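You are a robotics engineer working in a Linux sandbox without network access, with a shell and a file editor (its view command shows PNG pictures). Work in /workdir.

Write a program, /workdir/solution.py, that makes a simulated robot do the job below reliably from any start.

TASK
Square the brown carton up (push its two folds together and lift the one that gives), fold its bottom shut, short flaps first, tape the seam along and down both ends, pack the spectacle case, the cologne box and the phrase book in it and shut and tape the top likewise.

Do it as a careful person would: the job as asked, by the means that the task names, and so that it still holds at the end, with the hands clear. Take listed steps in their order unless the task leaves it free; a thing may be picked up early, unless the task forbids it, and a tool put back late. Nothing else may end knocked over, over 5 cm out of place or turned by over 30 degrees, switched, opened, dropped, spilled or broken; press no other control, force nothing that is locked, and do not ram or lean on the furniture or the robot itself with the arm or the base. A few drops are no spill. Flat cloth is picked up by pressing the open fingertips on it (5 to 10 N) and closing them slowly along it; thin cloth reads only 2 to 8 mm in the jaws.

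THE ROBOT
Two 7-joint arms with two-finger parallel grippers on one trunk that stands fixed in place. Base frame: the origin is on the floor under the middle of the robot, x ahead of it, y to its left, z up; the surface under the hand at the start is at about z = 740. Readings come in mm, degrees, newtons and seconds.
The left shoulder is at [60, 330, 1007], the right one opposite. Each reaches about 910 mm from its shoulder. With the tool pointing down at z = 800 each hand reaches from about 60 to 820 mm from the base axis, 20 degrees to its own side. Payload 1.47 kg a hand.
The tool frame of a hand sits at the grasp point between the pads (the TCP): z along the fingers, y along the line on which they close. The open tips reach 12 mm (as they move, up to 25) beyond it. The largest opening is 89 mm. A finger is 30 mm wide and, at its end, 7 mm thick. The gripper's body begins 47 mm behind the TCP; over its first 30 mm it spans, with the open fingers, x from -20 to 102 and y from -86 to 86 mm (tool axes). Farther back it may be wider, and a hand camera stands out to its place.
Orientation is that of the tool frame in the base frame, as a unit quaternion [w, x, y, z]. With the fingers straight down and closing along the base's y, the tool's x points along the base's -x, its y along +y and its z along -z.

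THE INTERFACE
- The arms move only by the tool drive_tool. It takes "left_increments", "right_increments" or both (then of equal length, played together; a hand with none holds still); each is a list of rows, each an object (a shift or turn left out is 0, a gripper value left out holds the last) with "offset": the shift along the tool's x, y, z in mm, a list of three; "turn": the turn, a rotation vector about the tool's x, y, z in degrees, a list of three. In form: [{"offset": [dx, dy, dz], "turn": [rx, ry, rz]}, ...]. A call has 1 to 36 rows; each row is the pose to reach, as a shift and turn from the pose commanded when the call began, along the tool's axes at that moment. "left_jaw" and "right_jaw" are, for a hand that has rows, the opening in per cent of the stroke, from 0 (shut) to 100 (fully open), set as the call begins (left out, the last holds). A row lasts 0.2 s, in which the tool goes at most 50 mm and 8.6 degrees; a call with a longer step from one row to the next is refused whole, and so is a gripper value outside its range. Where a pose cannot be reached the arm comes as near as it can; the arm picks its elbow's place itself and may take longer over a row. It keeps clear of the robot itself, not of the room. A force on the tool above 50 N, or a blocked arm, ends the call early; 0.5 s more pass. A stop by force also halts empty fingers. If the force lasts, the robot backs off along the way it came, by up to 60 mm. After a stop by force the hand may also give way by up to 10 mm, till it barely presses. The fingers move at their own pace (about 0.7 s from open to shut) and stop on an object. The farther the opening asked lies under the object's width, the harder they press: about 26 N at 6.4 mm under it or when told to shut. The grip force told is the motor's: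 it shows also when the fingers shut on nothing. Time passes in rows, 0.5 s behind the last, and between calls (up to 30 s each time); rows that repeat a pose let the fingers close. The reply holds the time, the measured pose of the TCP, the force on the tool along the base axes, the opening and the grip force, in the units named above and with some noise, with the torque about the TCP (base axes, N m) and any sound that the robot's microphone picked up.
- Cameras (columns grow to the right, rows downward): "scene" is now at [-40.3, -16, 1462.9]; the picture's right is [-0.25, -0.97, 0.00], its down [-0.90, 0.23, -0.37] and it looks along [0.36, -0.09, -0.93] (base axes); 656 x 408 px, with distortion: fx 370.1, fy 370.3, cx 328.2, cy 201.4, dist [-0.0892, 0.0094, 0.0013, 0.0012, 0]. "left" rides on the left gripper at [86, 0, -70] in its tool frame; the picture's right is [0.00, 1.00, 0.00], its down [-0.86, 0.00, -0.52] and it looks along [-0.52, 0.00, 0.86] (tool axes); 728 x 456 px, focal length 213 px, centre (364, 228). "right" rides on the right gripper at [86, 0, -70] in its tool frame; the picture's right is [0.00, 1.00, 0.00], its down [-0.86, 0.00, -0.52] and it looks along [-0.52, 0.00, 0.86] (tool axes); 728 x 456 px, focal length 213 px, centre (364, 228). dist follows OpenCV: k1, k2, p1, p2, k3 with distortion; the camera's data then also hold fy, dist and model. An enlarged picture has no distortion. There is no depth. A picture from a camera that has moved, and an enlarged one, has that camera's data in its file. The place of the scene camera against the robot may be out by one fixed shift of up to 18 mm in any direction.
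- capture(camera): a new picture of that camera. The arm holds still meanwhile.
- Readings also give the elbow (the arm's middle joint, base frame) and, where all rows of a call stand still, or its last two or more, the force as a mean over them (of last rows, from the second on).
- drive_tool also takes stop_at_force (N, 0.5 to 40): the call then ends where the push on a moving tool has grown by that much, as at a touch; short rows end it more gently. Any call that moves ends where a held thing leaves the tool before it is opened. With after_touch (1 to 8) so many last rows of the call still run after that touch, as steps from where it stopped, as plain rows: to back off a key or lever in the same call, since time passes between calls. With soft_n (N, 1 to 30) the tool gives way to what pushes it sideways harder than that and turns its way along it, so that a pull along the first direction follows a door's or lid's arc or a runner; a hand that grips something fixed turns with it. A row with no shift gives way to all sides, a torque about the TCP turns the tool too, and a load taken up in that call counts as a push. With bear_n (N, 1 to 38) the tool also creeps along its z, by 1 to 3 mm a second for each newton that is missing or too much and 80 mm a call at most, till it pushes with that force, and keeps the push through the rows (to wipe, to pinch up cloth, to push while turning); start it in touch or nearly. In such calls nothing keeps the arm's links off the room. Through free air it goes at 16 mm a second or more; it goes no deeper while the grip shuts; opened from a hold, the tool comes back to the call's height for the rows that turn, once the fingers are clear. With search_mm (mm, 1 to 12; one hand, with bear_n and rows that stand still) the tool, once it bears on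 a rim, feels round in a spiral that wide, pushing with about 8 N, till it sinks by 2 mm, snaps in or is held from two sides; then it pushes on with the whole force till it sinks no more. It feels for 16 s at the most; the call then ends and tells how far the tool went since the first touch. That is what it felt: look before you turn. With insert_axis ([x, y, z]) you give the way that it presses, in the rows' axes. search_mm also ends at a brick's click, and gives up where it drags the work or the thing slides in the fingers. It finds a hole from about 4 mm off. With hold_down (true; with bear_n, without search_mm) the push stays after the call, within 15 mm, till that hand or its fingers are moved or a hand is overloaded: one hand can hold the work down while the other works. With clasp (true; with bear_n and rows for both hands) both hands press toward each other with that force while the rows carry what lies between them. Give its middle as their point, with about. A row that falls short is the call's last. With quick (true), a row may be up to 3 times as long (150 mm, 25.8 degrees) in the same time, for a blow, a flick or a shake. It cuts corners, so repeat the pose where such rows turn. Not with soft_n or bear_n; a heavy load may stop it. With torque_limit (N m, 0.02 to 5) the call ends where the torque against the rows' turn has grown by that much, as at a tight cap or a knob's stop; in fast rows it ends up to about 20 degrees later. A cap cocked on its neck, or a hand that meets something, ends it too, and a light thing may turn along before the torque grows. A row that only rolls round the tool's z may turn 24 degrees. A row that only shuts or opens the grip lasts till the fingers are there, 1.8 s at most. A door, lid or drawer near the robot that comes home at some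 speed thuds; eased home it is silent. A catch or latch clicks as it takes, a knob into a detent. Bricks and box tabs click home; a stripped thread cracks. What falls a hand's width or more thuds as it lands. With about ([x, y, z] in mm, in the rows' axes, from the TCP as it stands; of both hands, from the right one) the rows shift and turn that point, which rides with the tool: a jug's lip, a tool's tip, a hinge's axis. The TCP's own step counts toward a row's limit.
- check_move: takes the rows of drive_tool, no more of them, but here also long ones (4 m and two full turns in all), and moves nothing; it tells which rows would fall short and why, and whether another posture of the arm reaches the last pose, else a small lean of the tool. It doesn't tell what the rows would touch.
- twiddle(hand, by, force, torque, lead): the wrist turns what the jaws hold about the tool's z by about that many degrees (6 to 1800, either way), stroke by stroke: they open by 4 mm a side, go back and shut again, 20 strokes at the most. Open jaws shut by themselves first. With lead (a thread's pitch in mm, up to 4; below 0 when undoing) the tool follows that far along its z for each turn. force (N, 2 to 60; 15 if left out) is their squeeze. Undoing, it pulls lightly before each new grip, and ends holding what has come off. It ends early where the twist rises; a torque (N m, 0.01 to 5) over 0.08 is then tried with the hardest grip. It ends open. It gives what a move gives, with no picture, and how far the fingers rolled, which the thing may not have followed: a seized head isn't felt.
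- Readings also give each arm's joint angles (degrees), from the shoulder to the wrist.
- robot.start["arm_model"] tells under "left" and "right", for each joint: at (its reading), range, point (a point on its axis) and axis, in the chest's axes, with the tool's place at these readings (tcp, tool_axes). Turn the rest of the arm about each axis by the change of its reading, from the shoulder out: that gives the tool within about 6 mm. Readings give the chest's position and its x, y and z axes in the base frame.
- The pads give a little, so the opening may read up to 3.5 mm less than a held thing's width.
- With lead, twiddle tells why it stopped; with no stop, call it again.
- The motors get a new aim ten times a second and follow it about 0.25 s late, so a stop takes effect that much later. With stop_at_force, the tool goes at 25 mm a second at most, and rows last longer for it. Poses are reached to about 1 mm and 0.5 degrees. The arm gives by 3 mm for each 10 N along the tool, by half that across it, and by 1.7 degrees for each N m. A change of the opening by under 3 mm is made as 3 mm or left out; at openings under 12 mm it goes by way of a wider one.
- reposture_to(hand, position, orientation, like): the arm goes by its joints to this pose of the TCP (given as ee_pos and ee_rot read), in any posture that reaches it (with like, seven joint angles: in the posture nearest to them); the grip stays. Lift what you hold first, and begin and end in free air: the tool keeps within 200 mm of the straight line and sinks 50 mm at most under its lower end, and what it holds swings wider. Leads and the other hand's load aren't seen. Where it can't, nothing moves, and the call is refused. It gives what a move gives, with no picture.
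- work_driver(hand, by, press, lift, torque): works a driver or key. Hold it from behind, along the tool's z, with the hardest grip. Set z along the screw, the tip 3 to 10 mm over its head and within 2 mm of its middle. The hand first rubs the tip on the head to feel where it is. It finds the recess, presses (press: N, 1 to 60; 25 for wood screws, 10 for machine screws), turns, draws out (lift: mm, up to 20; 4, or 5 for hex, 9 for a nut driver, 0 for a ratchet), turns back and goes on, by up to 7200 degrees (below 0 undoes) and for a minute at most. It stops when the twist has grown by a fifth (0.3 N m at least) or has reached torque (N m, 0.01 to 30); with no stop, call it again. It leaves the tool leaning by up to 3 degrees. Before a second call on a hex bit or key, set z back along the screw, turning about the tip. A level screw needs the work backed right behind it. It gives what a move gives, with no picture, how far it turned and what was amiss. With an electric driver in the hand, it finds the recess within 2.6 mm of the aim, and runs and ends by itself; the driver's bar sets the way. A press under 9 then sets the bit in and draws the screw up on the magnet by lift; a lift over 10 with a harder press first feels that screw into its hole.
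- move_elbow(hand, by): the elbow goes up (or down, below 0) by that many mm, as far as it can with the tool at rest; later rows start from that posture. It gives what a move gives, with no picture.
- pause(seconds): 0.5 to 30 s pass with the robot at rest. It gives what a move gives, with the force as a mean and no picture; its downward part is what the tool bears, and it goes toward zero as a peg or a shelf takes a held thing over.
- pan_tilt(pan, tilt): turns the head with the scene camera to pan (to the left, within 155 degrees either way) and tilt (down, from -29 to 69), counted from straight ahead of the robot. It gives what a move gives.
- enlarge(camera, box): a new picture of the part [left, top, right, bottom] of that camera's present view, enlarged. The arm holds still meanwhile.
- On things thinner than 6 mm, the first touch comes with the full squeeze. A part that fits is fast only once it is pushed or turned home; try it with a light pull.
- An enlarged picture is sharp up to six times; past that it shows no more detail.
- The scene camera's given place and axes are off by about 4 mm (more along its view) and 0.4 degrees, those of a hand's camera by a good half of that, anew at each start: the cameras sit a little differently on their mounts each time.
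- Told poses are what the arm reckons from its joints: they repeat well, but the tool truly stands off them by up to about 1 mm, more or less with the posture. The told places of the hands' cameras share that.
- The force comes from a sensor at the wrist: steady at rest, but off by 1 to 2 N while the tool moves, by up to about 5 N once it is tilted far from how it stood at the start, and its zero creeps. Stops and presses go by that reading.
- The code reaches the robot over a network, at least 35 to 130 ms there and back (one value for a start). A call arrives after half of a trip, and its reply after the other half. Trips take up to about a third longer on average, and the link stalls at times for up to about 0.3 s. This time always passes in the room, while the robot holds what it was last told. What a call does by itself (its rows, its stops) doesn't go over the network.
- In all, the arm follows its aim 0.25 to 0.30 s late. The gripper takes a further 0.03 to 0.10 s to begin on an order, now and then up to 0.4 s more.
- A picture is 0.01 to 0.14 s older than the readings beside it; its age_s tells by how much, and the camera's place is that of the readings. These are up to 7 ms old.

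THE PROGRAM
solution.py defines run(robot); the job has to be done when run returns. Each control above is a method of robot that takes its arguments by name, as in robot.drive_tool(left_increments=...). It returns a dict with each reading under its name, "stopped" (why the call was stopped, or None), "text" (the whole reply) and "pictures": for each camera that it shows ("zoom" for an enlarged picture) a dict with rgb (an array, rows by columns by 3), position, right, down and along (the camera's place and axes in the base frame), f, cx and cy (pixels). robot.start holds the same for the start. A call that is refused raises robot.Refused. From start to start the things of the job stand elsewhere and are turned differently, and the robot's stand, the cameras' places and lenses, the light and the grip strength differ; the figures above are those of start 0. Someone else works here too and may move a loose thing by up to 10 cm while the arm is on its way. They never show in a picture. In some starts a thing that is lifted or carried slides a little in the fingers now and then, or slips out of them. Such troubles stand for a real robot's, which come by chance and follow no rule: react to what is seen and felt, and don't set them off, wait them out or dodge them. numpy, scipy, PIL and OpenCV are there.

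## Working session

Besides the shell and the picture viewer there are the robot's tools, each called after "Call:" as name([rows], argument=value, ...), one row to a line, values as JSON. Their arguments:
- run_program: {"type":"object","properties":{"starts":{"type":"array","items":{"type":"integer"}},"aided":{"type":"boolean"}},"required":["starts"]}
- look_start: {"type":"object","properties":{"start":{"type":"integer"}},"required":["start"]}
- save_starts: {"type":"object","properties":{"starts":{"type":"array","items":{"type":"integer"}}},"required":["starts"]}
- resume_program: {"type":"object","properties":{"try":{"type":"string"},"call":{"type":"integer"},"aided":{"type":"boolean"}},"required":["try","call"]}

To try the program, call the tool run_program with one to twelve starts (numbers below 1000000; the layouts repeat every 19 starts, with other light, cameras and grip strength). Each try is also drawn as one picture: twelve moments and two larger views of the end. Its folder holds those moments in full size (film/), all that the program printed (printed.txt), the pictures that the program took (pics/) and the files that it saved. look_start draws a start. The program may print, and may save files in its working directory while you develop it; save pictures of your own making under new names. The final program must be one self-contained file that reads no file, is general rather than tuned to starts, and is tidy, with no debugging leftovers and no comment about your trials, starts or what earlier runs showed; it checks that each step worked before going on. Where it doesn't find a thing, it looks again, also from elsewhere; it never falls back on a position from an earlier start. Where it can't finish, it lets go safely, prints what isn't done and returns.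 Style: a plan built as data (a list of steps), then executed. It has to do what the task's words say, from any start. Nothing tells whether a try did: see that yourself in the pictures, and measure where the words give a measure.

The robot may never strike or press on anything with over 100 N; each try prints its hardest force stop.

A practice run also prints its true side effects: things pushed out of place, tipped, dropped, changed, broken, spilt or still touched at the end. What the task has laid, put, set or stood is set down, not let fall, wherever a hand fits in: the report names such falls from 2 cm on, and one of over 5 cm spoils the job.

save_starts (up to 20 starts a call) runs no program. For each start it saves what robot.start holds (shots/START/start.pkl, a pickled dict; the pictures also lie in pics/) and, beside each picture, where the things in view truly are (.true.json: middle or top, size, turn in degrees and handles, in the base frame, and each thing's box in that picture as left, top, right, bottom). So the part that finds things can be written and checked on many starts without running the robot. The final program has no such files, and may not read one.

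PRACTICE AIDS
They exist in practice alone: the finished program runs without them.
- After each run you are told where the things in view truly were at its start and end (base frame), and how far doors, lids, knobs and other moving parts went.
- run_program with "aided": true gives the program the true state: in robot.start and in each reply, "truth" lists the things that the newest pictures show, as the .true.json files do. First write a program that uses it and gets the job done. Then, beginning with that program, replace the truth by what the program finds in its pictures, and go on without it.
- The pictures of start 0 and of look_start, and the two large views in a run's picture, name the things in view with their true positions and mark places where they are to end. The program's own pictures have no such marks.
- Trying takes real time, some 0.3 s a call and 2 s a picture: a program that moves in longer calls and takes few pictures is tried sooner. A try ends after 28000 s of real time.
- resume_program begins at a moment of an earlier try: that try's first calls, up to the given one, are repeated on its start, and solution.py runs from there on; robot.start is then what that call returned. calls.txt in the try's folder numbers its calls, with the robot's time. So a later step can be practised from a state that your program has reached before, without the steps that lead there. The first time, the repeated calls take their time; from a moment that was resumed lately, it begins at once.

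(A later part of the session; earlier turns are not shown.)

View /tmp/s.png

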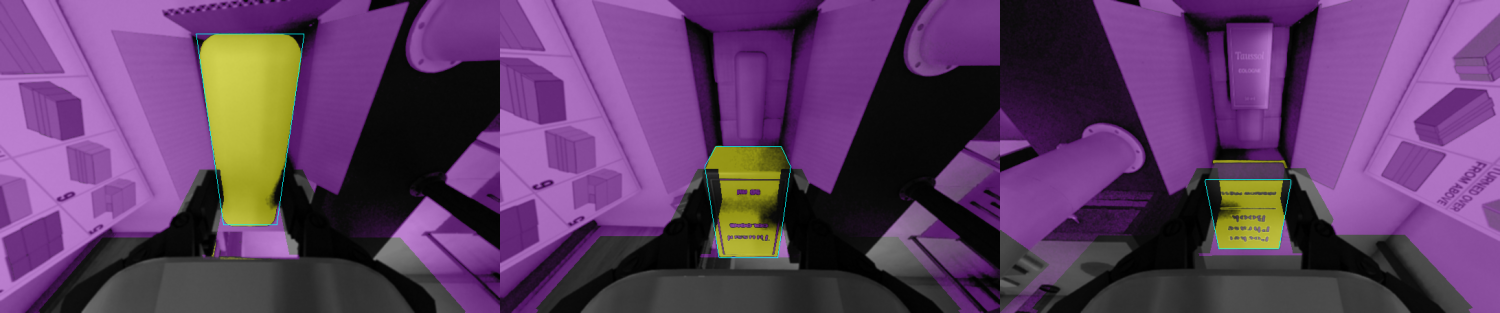

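```bash
cd /workdir && wc -l src/*.py && cat src/1_geom.py src/2_arms.py
```

```text
  130 src/1_geom.py
  324 src/2_arms.py
  101 src/3_shapes.py
  199 src/4_eyes.py
  105 src/5_poses.py
  430 src/6_job.py
 1289 total
"""Squares up a flat carton, shuts and tapes its bottom, packs it, shuts and tapes its top.

Lengths are in mm, angles in degrees, forces in N. A thing's frame has its origin on the
table and z up; the carton's y runs along its seam to the robot's left.
"""
import math
import re
from contextlib import suppress
from itertools import product
from typing import Callable, NamedTuple

import cv2
import numpy as np
from scipy.optimize import minimize
from scipy.spatial.transform import Rotation

X, Y, Z = np.eye(3)
SIDE = {'left': 1, 'right': -1}
OTHER = {'left': 'right', 'right': 'left'}
TABLE = 740.0


class Trouble(Exception):
    """A step did not work out."""


class Hindered(Trouble):
    """A move ended before its goal."""


def require(condition, complaint):
    if not condition:
        raise Trouble(complaint)


# ------------------------------------------------------------------ geometry

def vec(*values):
    return np.array(values, float)


def unit(v):
    return v / np.linalg.norm(v)


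def cos_sin(angle):
    return math.cos(math.radians(angle)), math.sin(math.radians(angle))


def turn(axis, angle):
    return Rotation.from_rotvec(axis * angle, degrees=True).as_matrix()


def turn_between(a, b):
    """Rotation vector from orientation a to b, in a's axes."""
    return Rotation.from_matrix(a.T @ b).as_rotvec(degrees=True)


def axes(z, x):
    """Orientation with this z axis and its x axis as near to x as it can be."""
    z = unit(z)
    x = unit(x - z * (x @ z))
    return np.column_stack([x, np.cross(z, x), z])


def sweep(first, last, step):
    return np.linspace(first, last, max(2, math.ceil(abs(last - first) / step) + 1))


class Pose(NamedTuple):
    p: np.ndarray
    R: np.ndarray

    def __matmul__(self, other):
        return Pose(self.p + self.R @ other.p, self.R @ other.R)

    def inverse(self):
        return Pose(-self.R.T @ self.p, self.R.T)

    def place(self, points):
        return self.p + points @ self.R.T

    def moved(self, offset):
        return Pose(self.p + offset, self.R)

    def at_height(self, z):
        return Pose(vec(self.p[0], self.p[1], z), self.R)

    def toward(self, other, part):
        rotation = Rotation.from_rotvec(part * turn_between(self.R, other.R), degrees=True)
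        return Pose(self.p + part * (other.p - self.p), self.R @ rotation.as_matrix())

    def gap(self, other):
        """Distance and angle to another pose."""
        return np.linalg.norm(other.p - self.p), np.linalg.norm(turn_between(self.R, other.R))

    @property
    def yaw(self):
        return math.degrees(math.atan2(self.R[1, 0], self.R[0, 0]))


def on_table(x, y, yaw=0.0):
    return Pose(vec(x, y, TABLE), turn(Z, yaw))


def block(x, y, z):
    """The corners of a box with these ranges."""
    return np.array(list(product(x, y, z)), float)


def in_turn(*moves):
    """Equally long ways from moves made one after another; a hand with no part in a move waits."""
    ways = {hand: [] for hand in moves[0]}
    for move in moves:
        count = len(next(iter(move.values())))
        for hand, way in ways.items():
            way += move.get(hand) or [way[-1]] * count
    return ways


def fill_in(ways, step, twist):
    """Splits the legs of equally long lists of poses into rows that are played together."""
    rows = [[] for _ in ways]
    for i in range(1, len(ways[0])):
        gaps = [way[i - 1].gap(way[i]) for way in ways]
        count = max(1, math.ceil(max(max(d / step, a / twist) for d, a in gaps) - 1e-6))
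        for row, way in zip(rows, ways):
            row += [way[i - 1].toward(way[i], (k + 1) / count) for k in range(count)]
    return rows


# ------------------------------------------------------------------ the arms

STROKE = 88.7
FINGER_HALF_WIDTH, FINGER_THICKNESS = 15.0, 7.0
WRIST_TO_TCP, EASY_REACH = 247.0, 625.0
TRAVEL_HEIGHT, MIDLINE, ELBOW_ROOM = TABLE + 390, -230.0, 220.0
MAST = np.linspace(vec(-90, 0, TABLE), vec(-60, 0, TABLE + 720), 12)
CAMERA = vec(90, 0, -80)
# An arm is reckoned as a chain of points from the shoulder over the TCP to the camera.
ELBOW, WRIST, GRIPPER, TCP = 4, 10, 12, 15
LINK_POINTS = np.array([np.interp(np.arange(17), [0, ELBOW, WRIST, 11, TCP, 16], knot) for knot in np.eye(6)]).T


def tip_reach(opening):
    """How far the fingertips stand out beyond the TCP."""
    return float(np.interp(opening, [0, 20, 44.5, 55, 64, STROKE], [24.5, 25.2, 23.7, 22.3, 20.6, 12.3]))


def fingertips(point, R, opening, x=0.0, y=0.0):
    """Tool pose that has the spot (x, y) of the fingertips' plane at a point."""
    return Pose(point - R @ vec(x, y, tip_reach(opening)), R)


def fault(margin, comfortable):
    """Nothing for a comfortable margin, one for no margin, and steeply more beyond."""
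    return np.maximum(1 - margin / comfortable, 0) ** 4


class Postures(NamedTuple):
    """Postures in which an arm can begin a way."""
    faults: np.ndarray
    joints: np.ndarray
    links: np.ndarray    # by posture, moment and point of the chain


class Arm:
    """Kinematics of one arm, to choose a posture that lasts through a whole way."""

    def __init__(self, start, hand):
        model, chest = start['arm_model'][hand], np.array(start['chest axes'])
        self.side = SIDE[hand]
        self.at, self.limits = np.array(model['at']), np.array(model['range'])
        self.points = start['chest position'] + np.array(model['point']) @ chest
        self.axes = np.array([unit(a) for a in np.array(model['axis']) @ chest])
        self.tool = Pose(start['chest position'] + np.array(model['tcp']) @ chest,
                         (np.array(model['tool_axes']) @ chest).T)
        self.seeds = np.random.default_rng(0).uniform(
            [-120, -50, -120, 70, -90, -20, -160], [120, 50, 120, 160, 90, 110, 160], (120, 7))

    def in_reach(self, pose):
        """The pose, drawn toward the shoulder as far as the arm's length asks."""
        out = pose.place(-WRIST_TO_TCP * Z) - self.points[1]
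        reach = EASY_REACH + 50 * np.linalg.norm(np.cross(unit(out), pose.R[:, 2])) ** 2
        excess = np.linalg.norm(out[:2]) - math.sqrt(reach ** 2 - out[2] ** 2)
        return pose.moved(-max(excess, 0) * unit(out * (X + Y)))

    def forward(self, joints):
        """TCP, tool axes, joint points and joint axes for rows of joint angles."""
        R, t = np.tile(np.eye(3), (len(joints), 1, 1)), np.zeros((len(joints), 3))
        points, directions = [], []
        for point, axis, angle in zip(self.points, self.axes, np.radians(joints - self.at).T):
            points.append(R @ point + t)
            directions.append(R @ axis)
            R = R @ Rotation.from_rotvec(angle[:, None] * axis).as_matrix()
            t = points[-1] - R @ point
        return R @ self.tool.p + t, R @ self.tool.R, np.stack(points, 1), np.stack(directions, 1)

    def solve(self, joints, pose, rounds):
        """Least joint motion toward a pose; also gives what is still missing."""
        for _ in range(rounds):
            p, R, points, directions = self.forward(joints)
            error = np.hstack([pose.p - p, 300 * Rotation.from_matrix(pose.R @ R.swapaxes(1, 2)).as_rotvec()])
            jacobian = np.concatenate([np.cross(directions, p[:, None] - points), 300 * directions], 2)
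            gram = jacobian.swapaxes(1, 2) @ jacobian + 100 * np.eye(6)
            change = np.degrees(jacobian @ np.linalg.solve(gram, error[..., None]))[..., 0]
            change *= np.minimum(1, 20 / (np.abs(change).max(1, keepdims=True) + 1e-9))
            joints = np.clip(joints + change, *self.limits.T)
        return joints, np.linalg.norm(error, axis=1)

    def skeleton(self, joints):
        """The chain of points for rows of joint angles."""
        p, R, points, _ = self.forward(joints)
        knots = np.stack([*points.swapaxes(0, 1)[1:6:2], p - WRIST_TO_TCP * R[:, :, 2], p, p + R @ CAMERA], 1)
        return np.einsum('ij,njk->nik', LINK_POINTS, knots)

    @staticmethod
    def crowding(links, room):
        """How badly the links come near the furniture, the arm's own column and the mast."""
        arm = links[:, :, ELBOW:GRIPPER + 2]
        beside_column = links[:, :, WRIST] - links[:, :, 0]
        beside_column[..., 2] = np.maximum(beside_column[..., 2], 0)
        return (fault((arm[..., 2] - 50 - room.height(arm)).min((1, 2)), 60)
                + fault(np.linalg.norm(beside_column, axis=2).min(1) - 140, 60)
                + fault(np.linalg.norm(arm[..., None, :] - MAST, axis=4).min((1, 2, 3)) - 95, 60))

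    def postures(self, rows, present, room, settled):
        """Plays the rows from many postures, or from the present one alone, and keeps the best."""
        first = present[None]
        if not settled:
            first, missing = self.solve(np.vstack([first, self.seeds]), rows[0], 40)
            first = first[missing <= max(2, missing.min())]
        joints, links, to_limit, short = first, [], [], []
        for pose in rows:
            joints, missing = self.solve(joints, pose, 4)
            links.append(self.skeleton(joints))
            to_limit.append(np.minimum(joints - self.limits[:, 0], self.limits[:, 1] - joints).min(1))
            short.append(missing)
        links = np.stack(links, 1)
        faults = (fault(np.min(to_limit, 0) - 4, 30) + np.max(short, 0) / 2 + self.crowding(links, room)
                  + (first[:, 2] / 200) ** 2 + np.abs(first - present).sum(1) / 2000)
        best = np.argsort(faults)[:30]
        return Postures(faults[best], first[best], links[best].astype(np.float32))


class Load(NamedTuple):
    name: str
    opening: float


class Hands:
    """Moves both hands through poses given in the base frame."""

    def __init__(self, robot):
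        self.robot, self.reply = robot, robot.start
        self.arms = {hand: Arm(robot.start, hand) for hand in SIDE}
        self.aim = {hand: self.pose(hand) for hand in SIDE}
        self.zero = {hand: np.zeros(3) for hand in SIDE}
        self.holding, self.heard = {}, []

    def call(self, name, **arguments):
        try:
            reply = getattr(self.robot, name)(**arguments)
        except self.robot.Refused as refusal:
            raise Trouble(f'{name} was refused: {refusal}') from refusal
        if 'left_ee_pos' in reply:
            self.reply = reply
        for sounds in re.findall(r'heard:(.*)', reply['text']):
            self.heard += re.findall(r'[a-z]+', sounds)
        return reply

    def pose(self, hand):
        w, x, y, z = self.reply[hand + '_ee_rot']
        return Pose(np.array(self.reply[hand + '_ee_pos']), Rotation.from_quat([x, y, z, w]).as_matrix())

    def joints(self, hand):
        return np.array(self.reply[hand + '_joint angles'])

    def opening(self, hand):
        return self.reply[hand + '_width']

    def force(self, hand):
        return np.array(self.reply[hand + '_contact_force']) - self.zero[hand]

    def wait(self, seconds):
        self.call('pause', seconds=seconds)

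    def tare(self, *hands):
        self.wait(0.5)
        for hand in hands:
            self.zero[hand] = self.zero[hand] + self.force(hand)

    def increments(self, rows):
        return {hand + '_increments': [{'offset': (self.aim[hand].inverse() @ pose).p.tolist(),
                                        'turn': turn_between(self.aim[hand].R, pose.R).tolist()} for pose in poses]
                for hand, poses in rows.items()}

    def play(self, rows, openings=None, **options):
        """Plays equally long lists of poses; tells whether a touch ended them."""
        count = len(next(iter(rows.values())))
        jaws = {hand + '_jaw': min(100.0, 100 * width / STROKE) for hand, width in (openings or {}).items()}
        for first in range(0, count, 36):
            increments = self.increments({hand: poses[first:first + 36] for hand, poses in rows.items()})
            reply = self.call('drive_tool', **increments, **(jaws if first == 0 else {}), **options)
            stop = reply['stopped'] or ('a pose is out of reach' if 'out of reach' in reply['text'] else None)
            wanted = {hand: rows.get(hand, [self.aim[hand]] * count) for hand in SIDE}
            self.aim = {hand: self.pose(hand) if stop else wanted[hand][:first + 36][-1] for hand in SIDE}
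            self.check_loads()
            if stop and 'changed' in stop:
                return True
            if stop:
                # Open fingers that come off the flaps are reported like a lost load.
                where = re.search(r'stopped in row (\d+) .*the held thing left', reply['text'])
                if not where:
                    raise Hindered(stop)
                row = min(first + int(where[1]), count) - 1
                return self.move({hand: poses[row:] for hand, poses in wanted.items()}, 45, 8, **options)
        return False

    def grip(self, hand, name, width, opening):
        self.set_jaws({hand: opening})
        require(abs(self.opening(hand) - width) < 4.5, f'the {name} is not in the fingers')
        self.holding[hand] = Load(name, self.opening(hand))

    def let_go(self, hand, opening):
        del self.holding[hand]
        self.set_jaws({hand: opening})

    def check_loads(self):
        for hand, load in self.holding.items():
            if self.opening(hand) < load.opening - 3.5:
                del self.holding[hand]
                raise Trouble(f'the {load.name} slipped out of the fingers')

    def ease_off(self):
        """Gives way to whatever the hands bear on."""
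        for _ in range(4):
            pushes = {hand: self.force(hand) for hand in SIDE if np.linalg.norm(self.force(hand)) > 6}
            if pushes:
                self.shift({hand: 8 * unit(push) for hand, push in pushes.items()}, 4)

    def move(self, ways, step=35, twist=7, openings=None, **options):
        """Takes each hand through its pose or list of poses."""
        ways = {hand: [self.aim[hand]] + ([way] if isinstance(way, Pose) else list(way))
                for hand, way in ways.items()}
        return self.play(dict(zip(ways, fill_in(list(ways.values()), step, twist))), openings, **options)

    def shift(self, offsets, step=35, **options):
        return self.move({hand: self.aim[hand].moved(offset) for hand, offset in offsets.items()}, step, **options)

    def set_jaws(self, openings):
        self.play({hand: [self.aim[hand]] for hand in openings}, openings)

    def press(self, directions, newtons, stiffness, reach=25):
        """Feeds each hand along its direction till it pushes with that force."""
        fed = dict.fromkeys(directions, 0.0)
        for _ in range(14):
            lack = {hand: newtons + self.force(hand) @ way for hand, way in directions.items()}
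            if max(map(abs, lack.values())) < 0.7 + 0.1 * newtons:
                return
            feed = {hand: float(np.clip(lack[hand] / stiffness, -6, 6)) for hand in directions}
            fed = {hand: fed[hand] + feed[hand] for hand in directions}
            require(max(fed.values()) < reach, 'nothing pushes back where the carton should be')
            self.play({hand: [self.aim[hand].moved(feed[hand] * way * part) for part in (0.5, 1, 1, 1)]
                       for hand, way in directions.items()})
        raise Trouble('the push does not settle')

    def aloft(self, hand, pose):
        """The pose at a height where neither the hand nor its load can swing into anything, and that on its own side."""
        over = pose.at_height(TRAVEL_HEIGHT + (80 if hand in self.holding else 0))
        intrusion = max(0, ELBOW_ROOM - SIDE[hand] * (pose.p[1] - MIDLINE))
        return [self.arms[hand].in_reach(over.moved(aside * SIDE[hand] * Y)) for aside in (0, intrusion)]

    def withdraw(self):
        """Takes both hands straight up and then apart; where the arms hinder each other, a little apart first."""
        for sidestep in (0, 40, 80):
            first = {hand: self.aim[hand].moved(sidestep * vec(0, side, 0.3)) for hand, side in SIDE.items()}
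            ways = {hand: [pose] + self.aloft(hand, pose) for hand, pose in first.items()}
            ways = {hand: way for hand, way in ways.items() if self.aim[hand].gap(way[-1])[0] > 2}
            with suppress(Hindered):
                return ways and self.move(ways, 45)
        raise Trouble('the hands cannot be withdrawn')

    def rows_from_aloft(self, ways):
        ways = {hand: self.aloft(hand, way[0])[::-1] + way for hand, way in ways.items()}
        return {hand: way[:1] + rows for (hand, way), rows in zip(ways.items(), fill_in(list(ways.values()), 60, 15))}

    def fault_of(self, hand, way, room):
        """How badly a way suits an arm that has the room to itself."""
        return self.arms[hand].postures(self.rows_from_aloft({hand: way})[hand], self.joints(hand), room, False).faults[0]

    def rank_postures(self, hand, rows, room, settled):
        """An arm's postures for rows that are played beside the other arm's, and their faults."""
        own, other = (self.arms[side].postures(rows.get(side, [self.aim[side]]), self.joints(side), room, fixed)
                      for side, fixed in ((hand, False), (OTHER[hand], OTHER[hand] in settled)))
        faults = own.faults.copy()
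        for i, links in enumerate(own.links):
            gaps = np.linalg.norm(links[:, 2:, None] - other.links[:, :, None, 2:], axis=4)
            gaps[:, :, GRIPPER - 1:, GRIPPER - 1:] = np.inf
            faults[i] += np.min(fault(gaps.min((1, 2, 3)) - 95, 70) + other.faults - other.faults.min())
        return own.joints, faults

    def reposture(self, hand, pose, joints):
        """Tells whether the arm got to the pose, if not in that posture then in its present one."""
        x, y, z, w = Rotation.from_matrix(pose.R).as_quat().tolist()
        try:
            reply = self.call('reposture_to', hand=hand, position=pose.p.tolist(), orientation=[w, x, y, z],
                              like=joints.tolist())
        except Trouble:
            if self.falling_short({hand: [pose]}):
                return False
            self.move({hand: pose}, 45)
            return True
        self.aim[hand] = self.pose(hand) if reply['stopped'] else pose
        self.check_loads()
        require(not reply['stopped'], reply['stopped'])
        return True

    def falling_short(self, rows):
        """The hands that could not play their rows to the end."""
        picks = np.unique(np.linspace(0, len(next(iter(rows.values()))) - 1, 36).round().astype(int))
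        verdict = self.call('check_move', **self.increments({hand: [rows[hand][i] for i in picks] for hand in rows}))['text']
        return [hand for hand in rows if f'{hand} hand would fall short' in verdict]

    def begin(self, ways, room):
        """Brings hands high over the first poses of their ways, in postures that last all along."""
        self.withdraw()
        rows, tried = self.rows_from_aloft(ways), {hand: [] for hand in ways}
        unfit = list(ways)
        for _ in range(5):
            for hand in unfit.copy():
                joints, faults = self.rank_postures(hand, rows, room, SIDE.keys() - set(unfit))
                faults += sum(0.5 * (np.abs(joints - earlier).max(1) < 25) for earlier in tried[hand])
                tried[hand].append(joints[faults.argmin()])
                if self.reposture(hand, rows[hand][0], tried[hand][-1]):
                    unfit.remove(hand)
            unfit = unfit or self.falling_short(rows)
            if not unfit:
                self.move({hand: self.aloft(hand, way[0])[0] for hand, way in ways.items()}, 45)
                return
        raise Trouble(f'the {unfit[0]} arm has no posture for it')

    def outlines(self):
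        """Convex bodies that enclose both arms."""
        bodies = []
        for hand, arm in self.arms.items():
            half = self.opening(hand) / 2
            parts = [block((-45, 31), (-56, 56), (-68, -46)), block((65, 110), (-20, 20), (-105, -60))]
            parts += [part * vec(1, side, 1) for side in (1, -1) for part in (
                block((-17, 17), (half - 2, half + 14), (-22, tip_reach(2 * half) + 2)),
                block((-16, 16), (half, half + 45), (-55, -30)))]
            bodies += [self.pose(hand).place(part) for part in parts]
            bodies += [point + 52 * block(*[(-1, 1)] * 3) for point in arm.skeleton(self.joints(hand)[None])[0, :TCP - 1]]
        return bodies
```

```bash
cd /workdir && cat src/3_shapes.py src/4_eyes.py
```

```text
# ------------------------------------------------------------------ the things

HALF_LENGTH, HALF_WIDTH, HALF_BOARD = 107.0, 72.0, 1.75
SHORT_HINGE, SHORT_FLAP, LONG_HINGE, LONG_FLAP = 44.0, 66.0, 48.0, 70.0
LONG_PANEL, SHORT_PANEL = 210.0, 140.0
# Height of the walls' middle in each attitude, and of the floor inside.
LYING, BOTTOM_UP, TOP_UP, FLOOR = 73.0, 119.0, 50.0, 8.0
ROLLER = 12.0


class Item(NamedTuple):
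    colour: str
    size: tuple      # length, width, height
    coloured: float  # how far its colour reaches down its sides
    depth: float     # how far the fingertips reach down its sides
    seat: tuple      # its place along the carton and its height there
    hand_at: float   # the hand's place along the carton, where its camera clears the flaps


ITEMS = {
    'spectacle case': Item('red', (150, 54, 34), 30, 13, (0, FLOOR), 22),
    'cologne box': Item('blue', (100, 56, 36), 34, 24, (48, FLOOR + 34), 30),
    'phrase book': Item('green', (84, 58, 26), 2, 19, (-53, FLOOR + 34), -34),
}


def carton_faces(roll, corner=87.0, bottom=(90, 90), top=(0, 0)):
    """Walls and flaps, rolled from bottom up; a pair gives how far the short and the long flaps are folded."""
    c, s = cos_sin(corner)
    long = (LONG_PANEL / 2 + 3.7 * s) * Y
    short = (SHORT_PANEL / 2 + 3.7 * s) * vec(s, -c, 0)
    faces = []
    for side in (1, -1):
        for kind, (middle, half, hinge, flap) in enumerate([(long, short, SHORT_HINGE, SHORT_FLAP),
                                                            (short, long, LONG_HINGE, LONG_FLAP)]):
            edge = side * middle + np.outer([1, -1], half)
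            inward = -side * unit(middle - half * (middle @ half) / (half @ half))
            faces.append([edge + hinge * Z, edge - hinge * Z])
            for up, angles in ((Z, bottom), (-Z, top)):
                c, s = cos_sin(angles[kind])
                root = edge + np.outer([-4, 4], unit(half)) + (hinge + HALF_BOARD * abs(s)) * up
                faces.append([root, root + (flap + HALF_BOARD * s) * (c * up + s * inward)])
    faces = np.reshape(faces, (-1, 4, 3)) @ turn(Y, roll).T
    return faces + (4 * cos_sin(corner)[0] ** 2 - faces[..., 2].min()) * Z


def gun_disc(radius, heights):
    return np.array([vec(-105.3 + radius * c, 60.3 + radius * s, z)
                     for c, s in map(cos_sin, range(0, 360, 15)) for z in heights])


# The gun's frame lies under its roller, x pointing away from the handle.
GUN_HUB, GUN_HANDLE = gun_disc(36.7, [54]), block((-294, -164), (23.8, 43.8), (15, 44))
GUN_OUTLINE = [np.vstack([gun_disc(54, [0, 56]), block((-14, 14), (-14, 28), (0, 58))]), GUN_HANDLE]


class Shape(NamedTuple):
    colour: str
    parts: Callable        # its convex parts, given how far its springy crease is off the usual angle
    yaws: range = range(-30, 31, 15)


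def item_shape(item):
    length, width, height = item.size
    box = block((-length / 2, length / 2), (-width / 2, width / 2), (height - item.coloured, height))
    return Shape(item.colour, lambda bend: [box], range(0, 180, 30))


SHAPES = {
    'flat': Shape('card', lambda bend: carton_faces(-90, 2, (0, 0))),
    'tube': Shape('card', lambda bend: carton_faces(-90, 74 + bend, (0, 0))),
    'upended': Shape('card', lambda bend: carton_faces(0, bottom=(0, 0))),
    'bottom folded': Shape('card', lambda bend: carton_faces(0, bottom=(95, 52 + bend))),
    'bottom taped': Shape('card', lambda bend: carton_faces(0)),
    'on its side': Shape('card', lambda bend: carton_faces(90)),
    'open': Shape('card', lambda bend: carton_faces(180)),
    'flared': Shape('card', lambda bend: carton_faces(180, top=(0, bend - 43))),
    'top folded': Shape('card', lambda bend: carton_faces(180, top=(88, 52 + bend))),
    'top taped': Shape('card', lambda bend: carton_faces(180, top=(90, 90))),
    'tape gun': Shape('red', lambda bend: [GUN_HUB, GUN_HANDLE], range(0, 360, 20)),
    **{name: item_shape(item) for name, item in ITEMS.items()},
}


def outline(name, pose):
    """The convex parts of a whole thing, in the base frame."""
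    return [pose.place(part) for part in (GUN_OUTLINE if name == 'tape gun' else SHAPES[name].parts(0))]


class Room(NamedTuple):
    """The table's edges, and the foot and left end of what leans behind the things; a shelf may stand at the left."""
    front: float
    left: float
    back: float
    back_left: float

    def height(self, points):
        x, y = points[..., 0], points[..., 1]
        behind = np.clip(1.7 * (x - self.back) * (y < self.back_left), 60, 275)
        return TABLE + np.where((x > self.front + 330) & (y > self.left - 35), 340, behind)


# ------------------------------------------------------------------ seeing

# Colours as log(R / G) and log(G / B), counted from the table's; glossy things look paler under a sheen.
COLOURS = {'grey': [(0, 0)], 'card': [(0.24, 0.38)], 'tape': [(0.5, 0.85)], 'red': [(0.8, 0.02), (0.45, -0.04)],
           'blue': [(-0.33, -0.42), (-0.15, -0.21)], 'green': [(-0.38, 0.3), (-0.22, 0.16)]}
HEAD_POSES = [(-22, 56), (-22, 68), (0, 54), (-45, 54)]
GOOD_FIT = 0.3


class View:
    """A picture, free of distortion, with each pixel's distance from the known colours."""

    def __init__(self, picture, hidden):
        rgb, f = np.asarray(picture['rgb'], np.uint8), picture['f']
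        self.camera = Pose(np.array(picture['position']), np.column_stack([picture[k] for k in ('right', 'down', 'along')]))
        self.f, self.centre = f, vec(picture['cx'], picture['cy'])
        if picture.get('dist') is not None:
            self.f = 0.92 * f
            given, ideal = (np.array([[fx, 0, self.centre[0]], [0, fy, self.centre[1]], Z])
                            for fx, fy in ((f, picture.get('fy', f)), (self.f, self.f)))
            rgb = cv2.undistort(rgb, given, np.array(picture['dist'], float), None, ideal)
        rgb = cv2.GaussianBlur(rgb.astype(np.float32), (0, 0), 0.7)
        self.light = rgb.max(2)
        self.trust = np.clip((self.light - 16) / 16, 0, 1)
        self.trust[self.mask([body for body in hidden if self.depth(body).min() > 15]) > 0] = 0
        tint = -np.diff(np.log(rgb + 4), axis=2)
        bright = tint[self.light * self.trust > 50]
        if len(bright) > 500:
            plain = np.linalg.norm(bright - np.percentile(bright, 25, 0), axis=1) < 0.15
            tint -= np.median(bright[plain] if plain.any() else bright, 0)
        self.distance = {name: np.min([cv2.magnitude(tint[..., 0] - a, tint[..., 1] - b) for a, b in shades], 0)
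                         for name, shades in COLOURS.items()}

    def depth(self, points):
        return (points - self.camera.p) @ self.camera.R[:, 2]

    def project(self, points):
        local = (points - self.camera.p) @ self.camera.R
        return self.centre + self.f * local[..., :2] / np.maximum(local[..., 2:], 10)

    def on_level(self, pixels, z):
        rays = np.column_stack([(pixels - self.centre) / self.f, np.ones(len(pixels))]) @ self.camera.R.T
        return self.camera.p + rays * (z - self.camera.p[2]) / np.minimum(rays[:, 2:], -1e-3)

    def sample(self, image, points):
        """Values of an image at a grid of points in the base frame; nothing where they are out of view."""
        return cv2.remap(image, self.project(points).astype(np.float32), None, cv2.INTER_LINEAR)

    def mask(self, bodies):
        mask = np.zeros(self.light.shape, np.uint8)
        for body in bodies:
            cv2.fillConvexPoly(mask, cv2.convexHull(np.int32(16 * self.project(body))), 1, shift=4)
        return mask

    def evidence(self, colour):
        """1 where a pixel has the colour, -1 where it has another, 0 where it says nothing."""
        other = np.min([distance for name, distance in self.distance.items() if name != colour], 0)
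        evidence = np.clip((other - self.distance[colour]) / 0.2, -1, 1) * self.trust
        if colour == 'card':
            # Tape and packed things lie within the carton's outline.
            evidence[(evidence < 0) & (other < self.distance['grey'])] = 0
        return evidence


class Sighting(NamedTuple):
    pose: Pose
    bend: float
    misfit: float    # the share of the shape and its surroundings that looks otherwise


class Overlay:
    """Lays a shape over the patches of its colour. A state is four numbers, the last one a small deviation."""

    def __init__(self, name, views, pose_of):
        self.shape, self.views, self.pose_of = SHAPES[name], views, pose_of
        self.sharp = [view.evidence(self.shape.colour) for view in views]
        self.soft = [cv2.GaussianBlur(evidence, (0, 0), 2) for evidence in self.sharp]

    def masks(self, state):
        pose = self.pose_of(*state)
        bodies = [pose.place(part) for part in self.shape.parts(state[3])]
        return [view.mask(bodies) for view in self.views]

    def cost(self, state):
        return 0.02 * state[3] ** 2 - sum(cv2.mean(evidence, mask)[0] * cv2.countNonZero(mask)
                                          for evidence, mask in zip(self.soft, self.masks(state)))

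    def settle(self, state, *sizes):
        for size in sizes:
            simplex = np.vstack([state, state + size * np.diag([1, 1, 0.6, 1])])
            state = minimize(self.cost, state, method='Nelder-Mead',
                             options={'initial_simplex': simplex, 'xatol': size / 25, 'fatol': np.inf, 'maxfev': 250}).x
        return state

    def misfit(self, state):
        agrees = differs = area = 0
        for evidence, mask in zip(self.sharp, self.masks(state)):
            core, near, far = (operation(mask, np.ones((size, size), np.uint8)) > 0
                               for operation, size in ((cv2.erode, 3), (cv2.dilate, 5), (cv2.dilate, 15)))
            agrees += np.maximum(evidence[core], 0).sum()
            differs += np.maximum(-evidence[core], 0).sum() + np.maximum(evidence[far & ~near], 0).sum()
            area += core.sum()
        return 1.0 if agrees < max(100, 0.2 * area) else (differs + 0.02 * area) / (agrees + differs)

    def sighting(self, state):
        return Sighting(self.pose_of(*state), state[3], self.misfit(state))


def find(name, views, guess, reach):
    """The best match for a thing that stands as the guess does, within reach of it."""
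    shape = SHAPES[name]
    middle = np.mean([part.mean(0) for part in shape.parts(0)][:None if shape.colour == 'card' else 1], 0)
    expected = guess.place(middle)

    def pose_of(x, y, yaw, _):
        return Pose(vec(x, y, guess.p[2]), turn(Z, yaw)) @ Pose(-middle * (X + Y), np.eye(3))

    def seeds(places):
        return [min((vec(*place[:2], guess.yaw + yaw, 0) for yaw in shape.yaws), key=overlay.cost) for place in places]

    overlay = Overlay(name, views, pose_of)
    starts = sorted(seeds(expected + block((0, -60, 60), (0, -60, 60), [0])), key=overlay.cost)[:3]
    for view, evidence in zip(views, overlay.soft):
        _, _, stats, centres = cv2.connectedComponentsWithStats(np.uint8(evidence > 0.3))
        largest = [i for i in 1 + np.argsort(-stats[1:, cv2.CC_STAT_AREA])[:6] if stats[i, cv2.CC_STAT_AREA] > 60]
        starts += seeds(p for p in view.on_level(centres[largest], expected[2]) if np.linalg.norm(p - expected) < reach)
    states = [state for state in (overlay.settle(start, 16) for start in starts)
              if np.linalg.norm(state[:2] - expected[:2]) < reach]
    if not states:
        return Sighting(guess, 0.0, 1.0)
    state = overlay.settle(min(states, key=overlay.misfit), 6, 2)
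    if name in ITEMS:
        state[2] = guess.yaw + (state[2] - guess.yaw + 90) % 180 - 90
    return overlay.sighting(state)


def find_in_hand(name, view, tool, grip):
    """The best match for a thing that was gripped so, and may have slid between the pads."""
    overlay = Overlay(name, [view], lambda x, z, angle, y: tool @ Pose(vec(x, y, z), turn(Y, angle)) @ grip.inverse())
    return overlay.sighting(min((overlay.settle(vec(0, 0, angle, 0), 8, 4, 1.5) for angle in (-20, 0, 20)), key=overlay.cost))


def find_room(view, flat, things):
    """The table's front and left edges, and the foot of whatever stands behind the things."""
    bodies = [part for name, pose in {**things, 'flat': flat}.items() for part in outline(name, pose)]
    rightmost, leftmost = np.percentile(np.vstack(bodies)[:, 1], (0, 100))
    bare = np.uint8(view.trust > 0) & ~cv2.dilate(view.mask(bodies), np.ones((9, 9), np.uint8))

    def grid(xs, ys):
        return np.stack(np.broadcast_arrays(xs[:, None], ys, TABLE), 2)

    def edge(places, points):
        """Going outward, the first steep fall in brightness."""
        light = np.ma.array(view.sample(view.light, points), mask=view.sample(bare, points) == 0)
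        fall = np.ma.median(light[:-2] - light[2:], 1).filled(0)
        return places[1 + np.argmax(fall >= 0.6 * fall.max())]

    xs = np.arange(flat.p[0], 120, -3)
    front = edge(xs, grid(xs, np.arange(rightmost, leftmost, 10)))
    ys = leftmost - 30 + np.arange(0, 300, 3)
    left = edge(ys, grid(front + np.arange(20, 330, 10), ys).swapaxes(0, 1))
    beyond = grid(np.arange(flat.p[0] + 190, 1000, 3), np.arange(-650, left - 30, 3))
    printed = cv2.erode(view.sample(bare & (view.evidence('card') > 0.5), beyond), np.ones((3, 3), np.uint8))
    if not printed.any():
        return Room(front, left, flat.p[0] + 120, left)
    return Room(front, left, beyond[printed > 0][:, 0].min() - 70, beyond[printed > 0][:, 1].max() + 90)


class Eyes:
    def __init__(self, hands):
        self.hands = hands

    def look(self, cameras):
        pictures = [self.hands.call('capture', camera=camera)['pictures'][camera] for camera in cameras]
        hidden = self.hands.outlines()
        if any(load.name == 'tape gun' for load in self.hands.holding.values()):
            hidden += outline('tape gun', self.hands.pose('right') @ GRIP_IN_GUN.inverse())
        return [View(picture, hidden) for picture in pictures]

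    def spot(self, name, guess, cameras):
        """The exact pose from the hands' cameras, or None."""
        sighting = find(name, self.look(cameras), guess, 140)
        return sighting.pose if sighting.misfit < GOOD_FIT else None

    def search(self, guesses, reach):
        """Rough poses from the head, which is turned till each thing has been seen; also the first view."""
        found, views = {}, []
        for pan, tilt in HEAD_POSES:
            self.hands.call('pan_tilt', pan=pan, tilt=tilt)
            views += self.look(['scene'])
            for name in guesses.keys() - found.keys():
                sighting = find(name, views[-1:], guesses[name], reach)
                if sighting.misfit < GOOD_FIT:
                    found[name] = sighting.pose
            if len(found) == len(guesses):
                return found, views[0]
        raise Trouble('not seen: ' + ', '.join(guesses.keys() - found.keys()))
```

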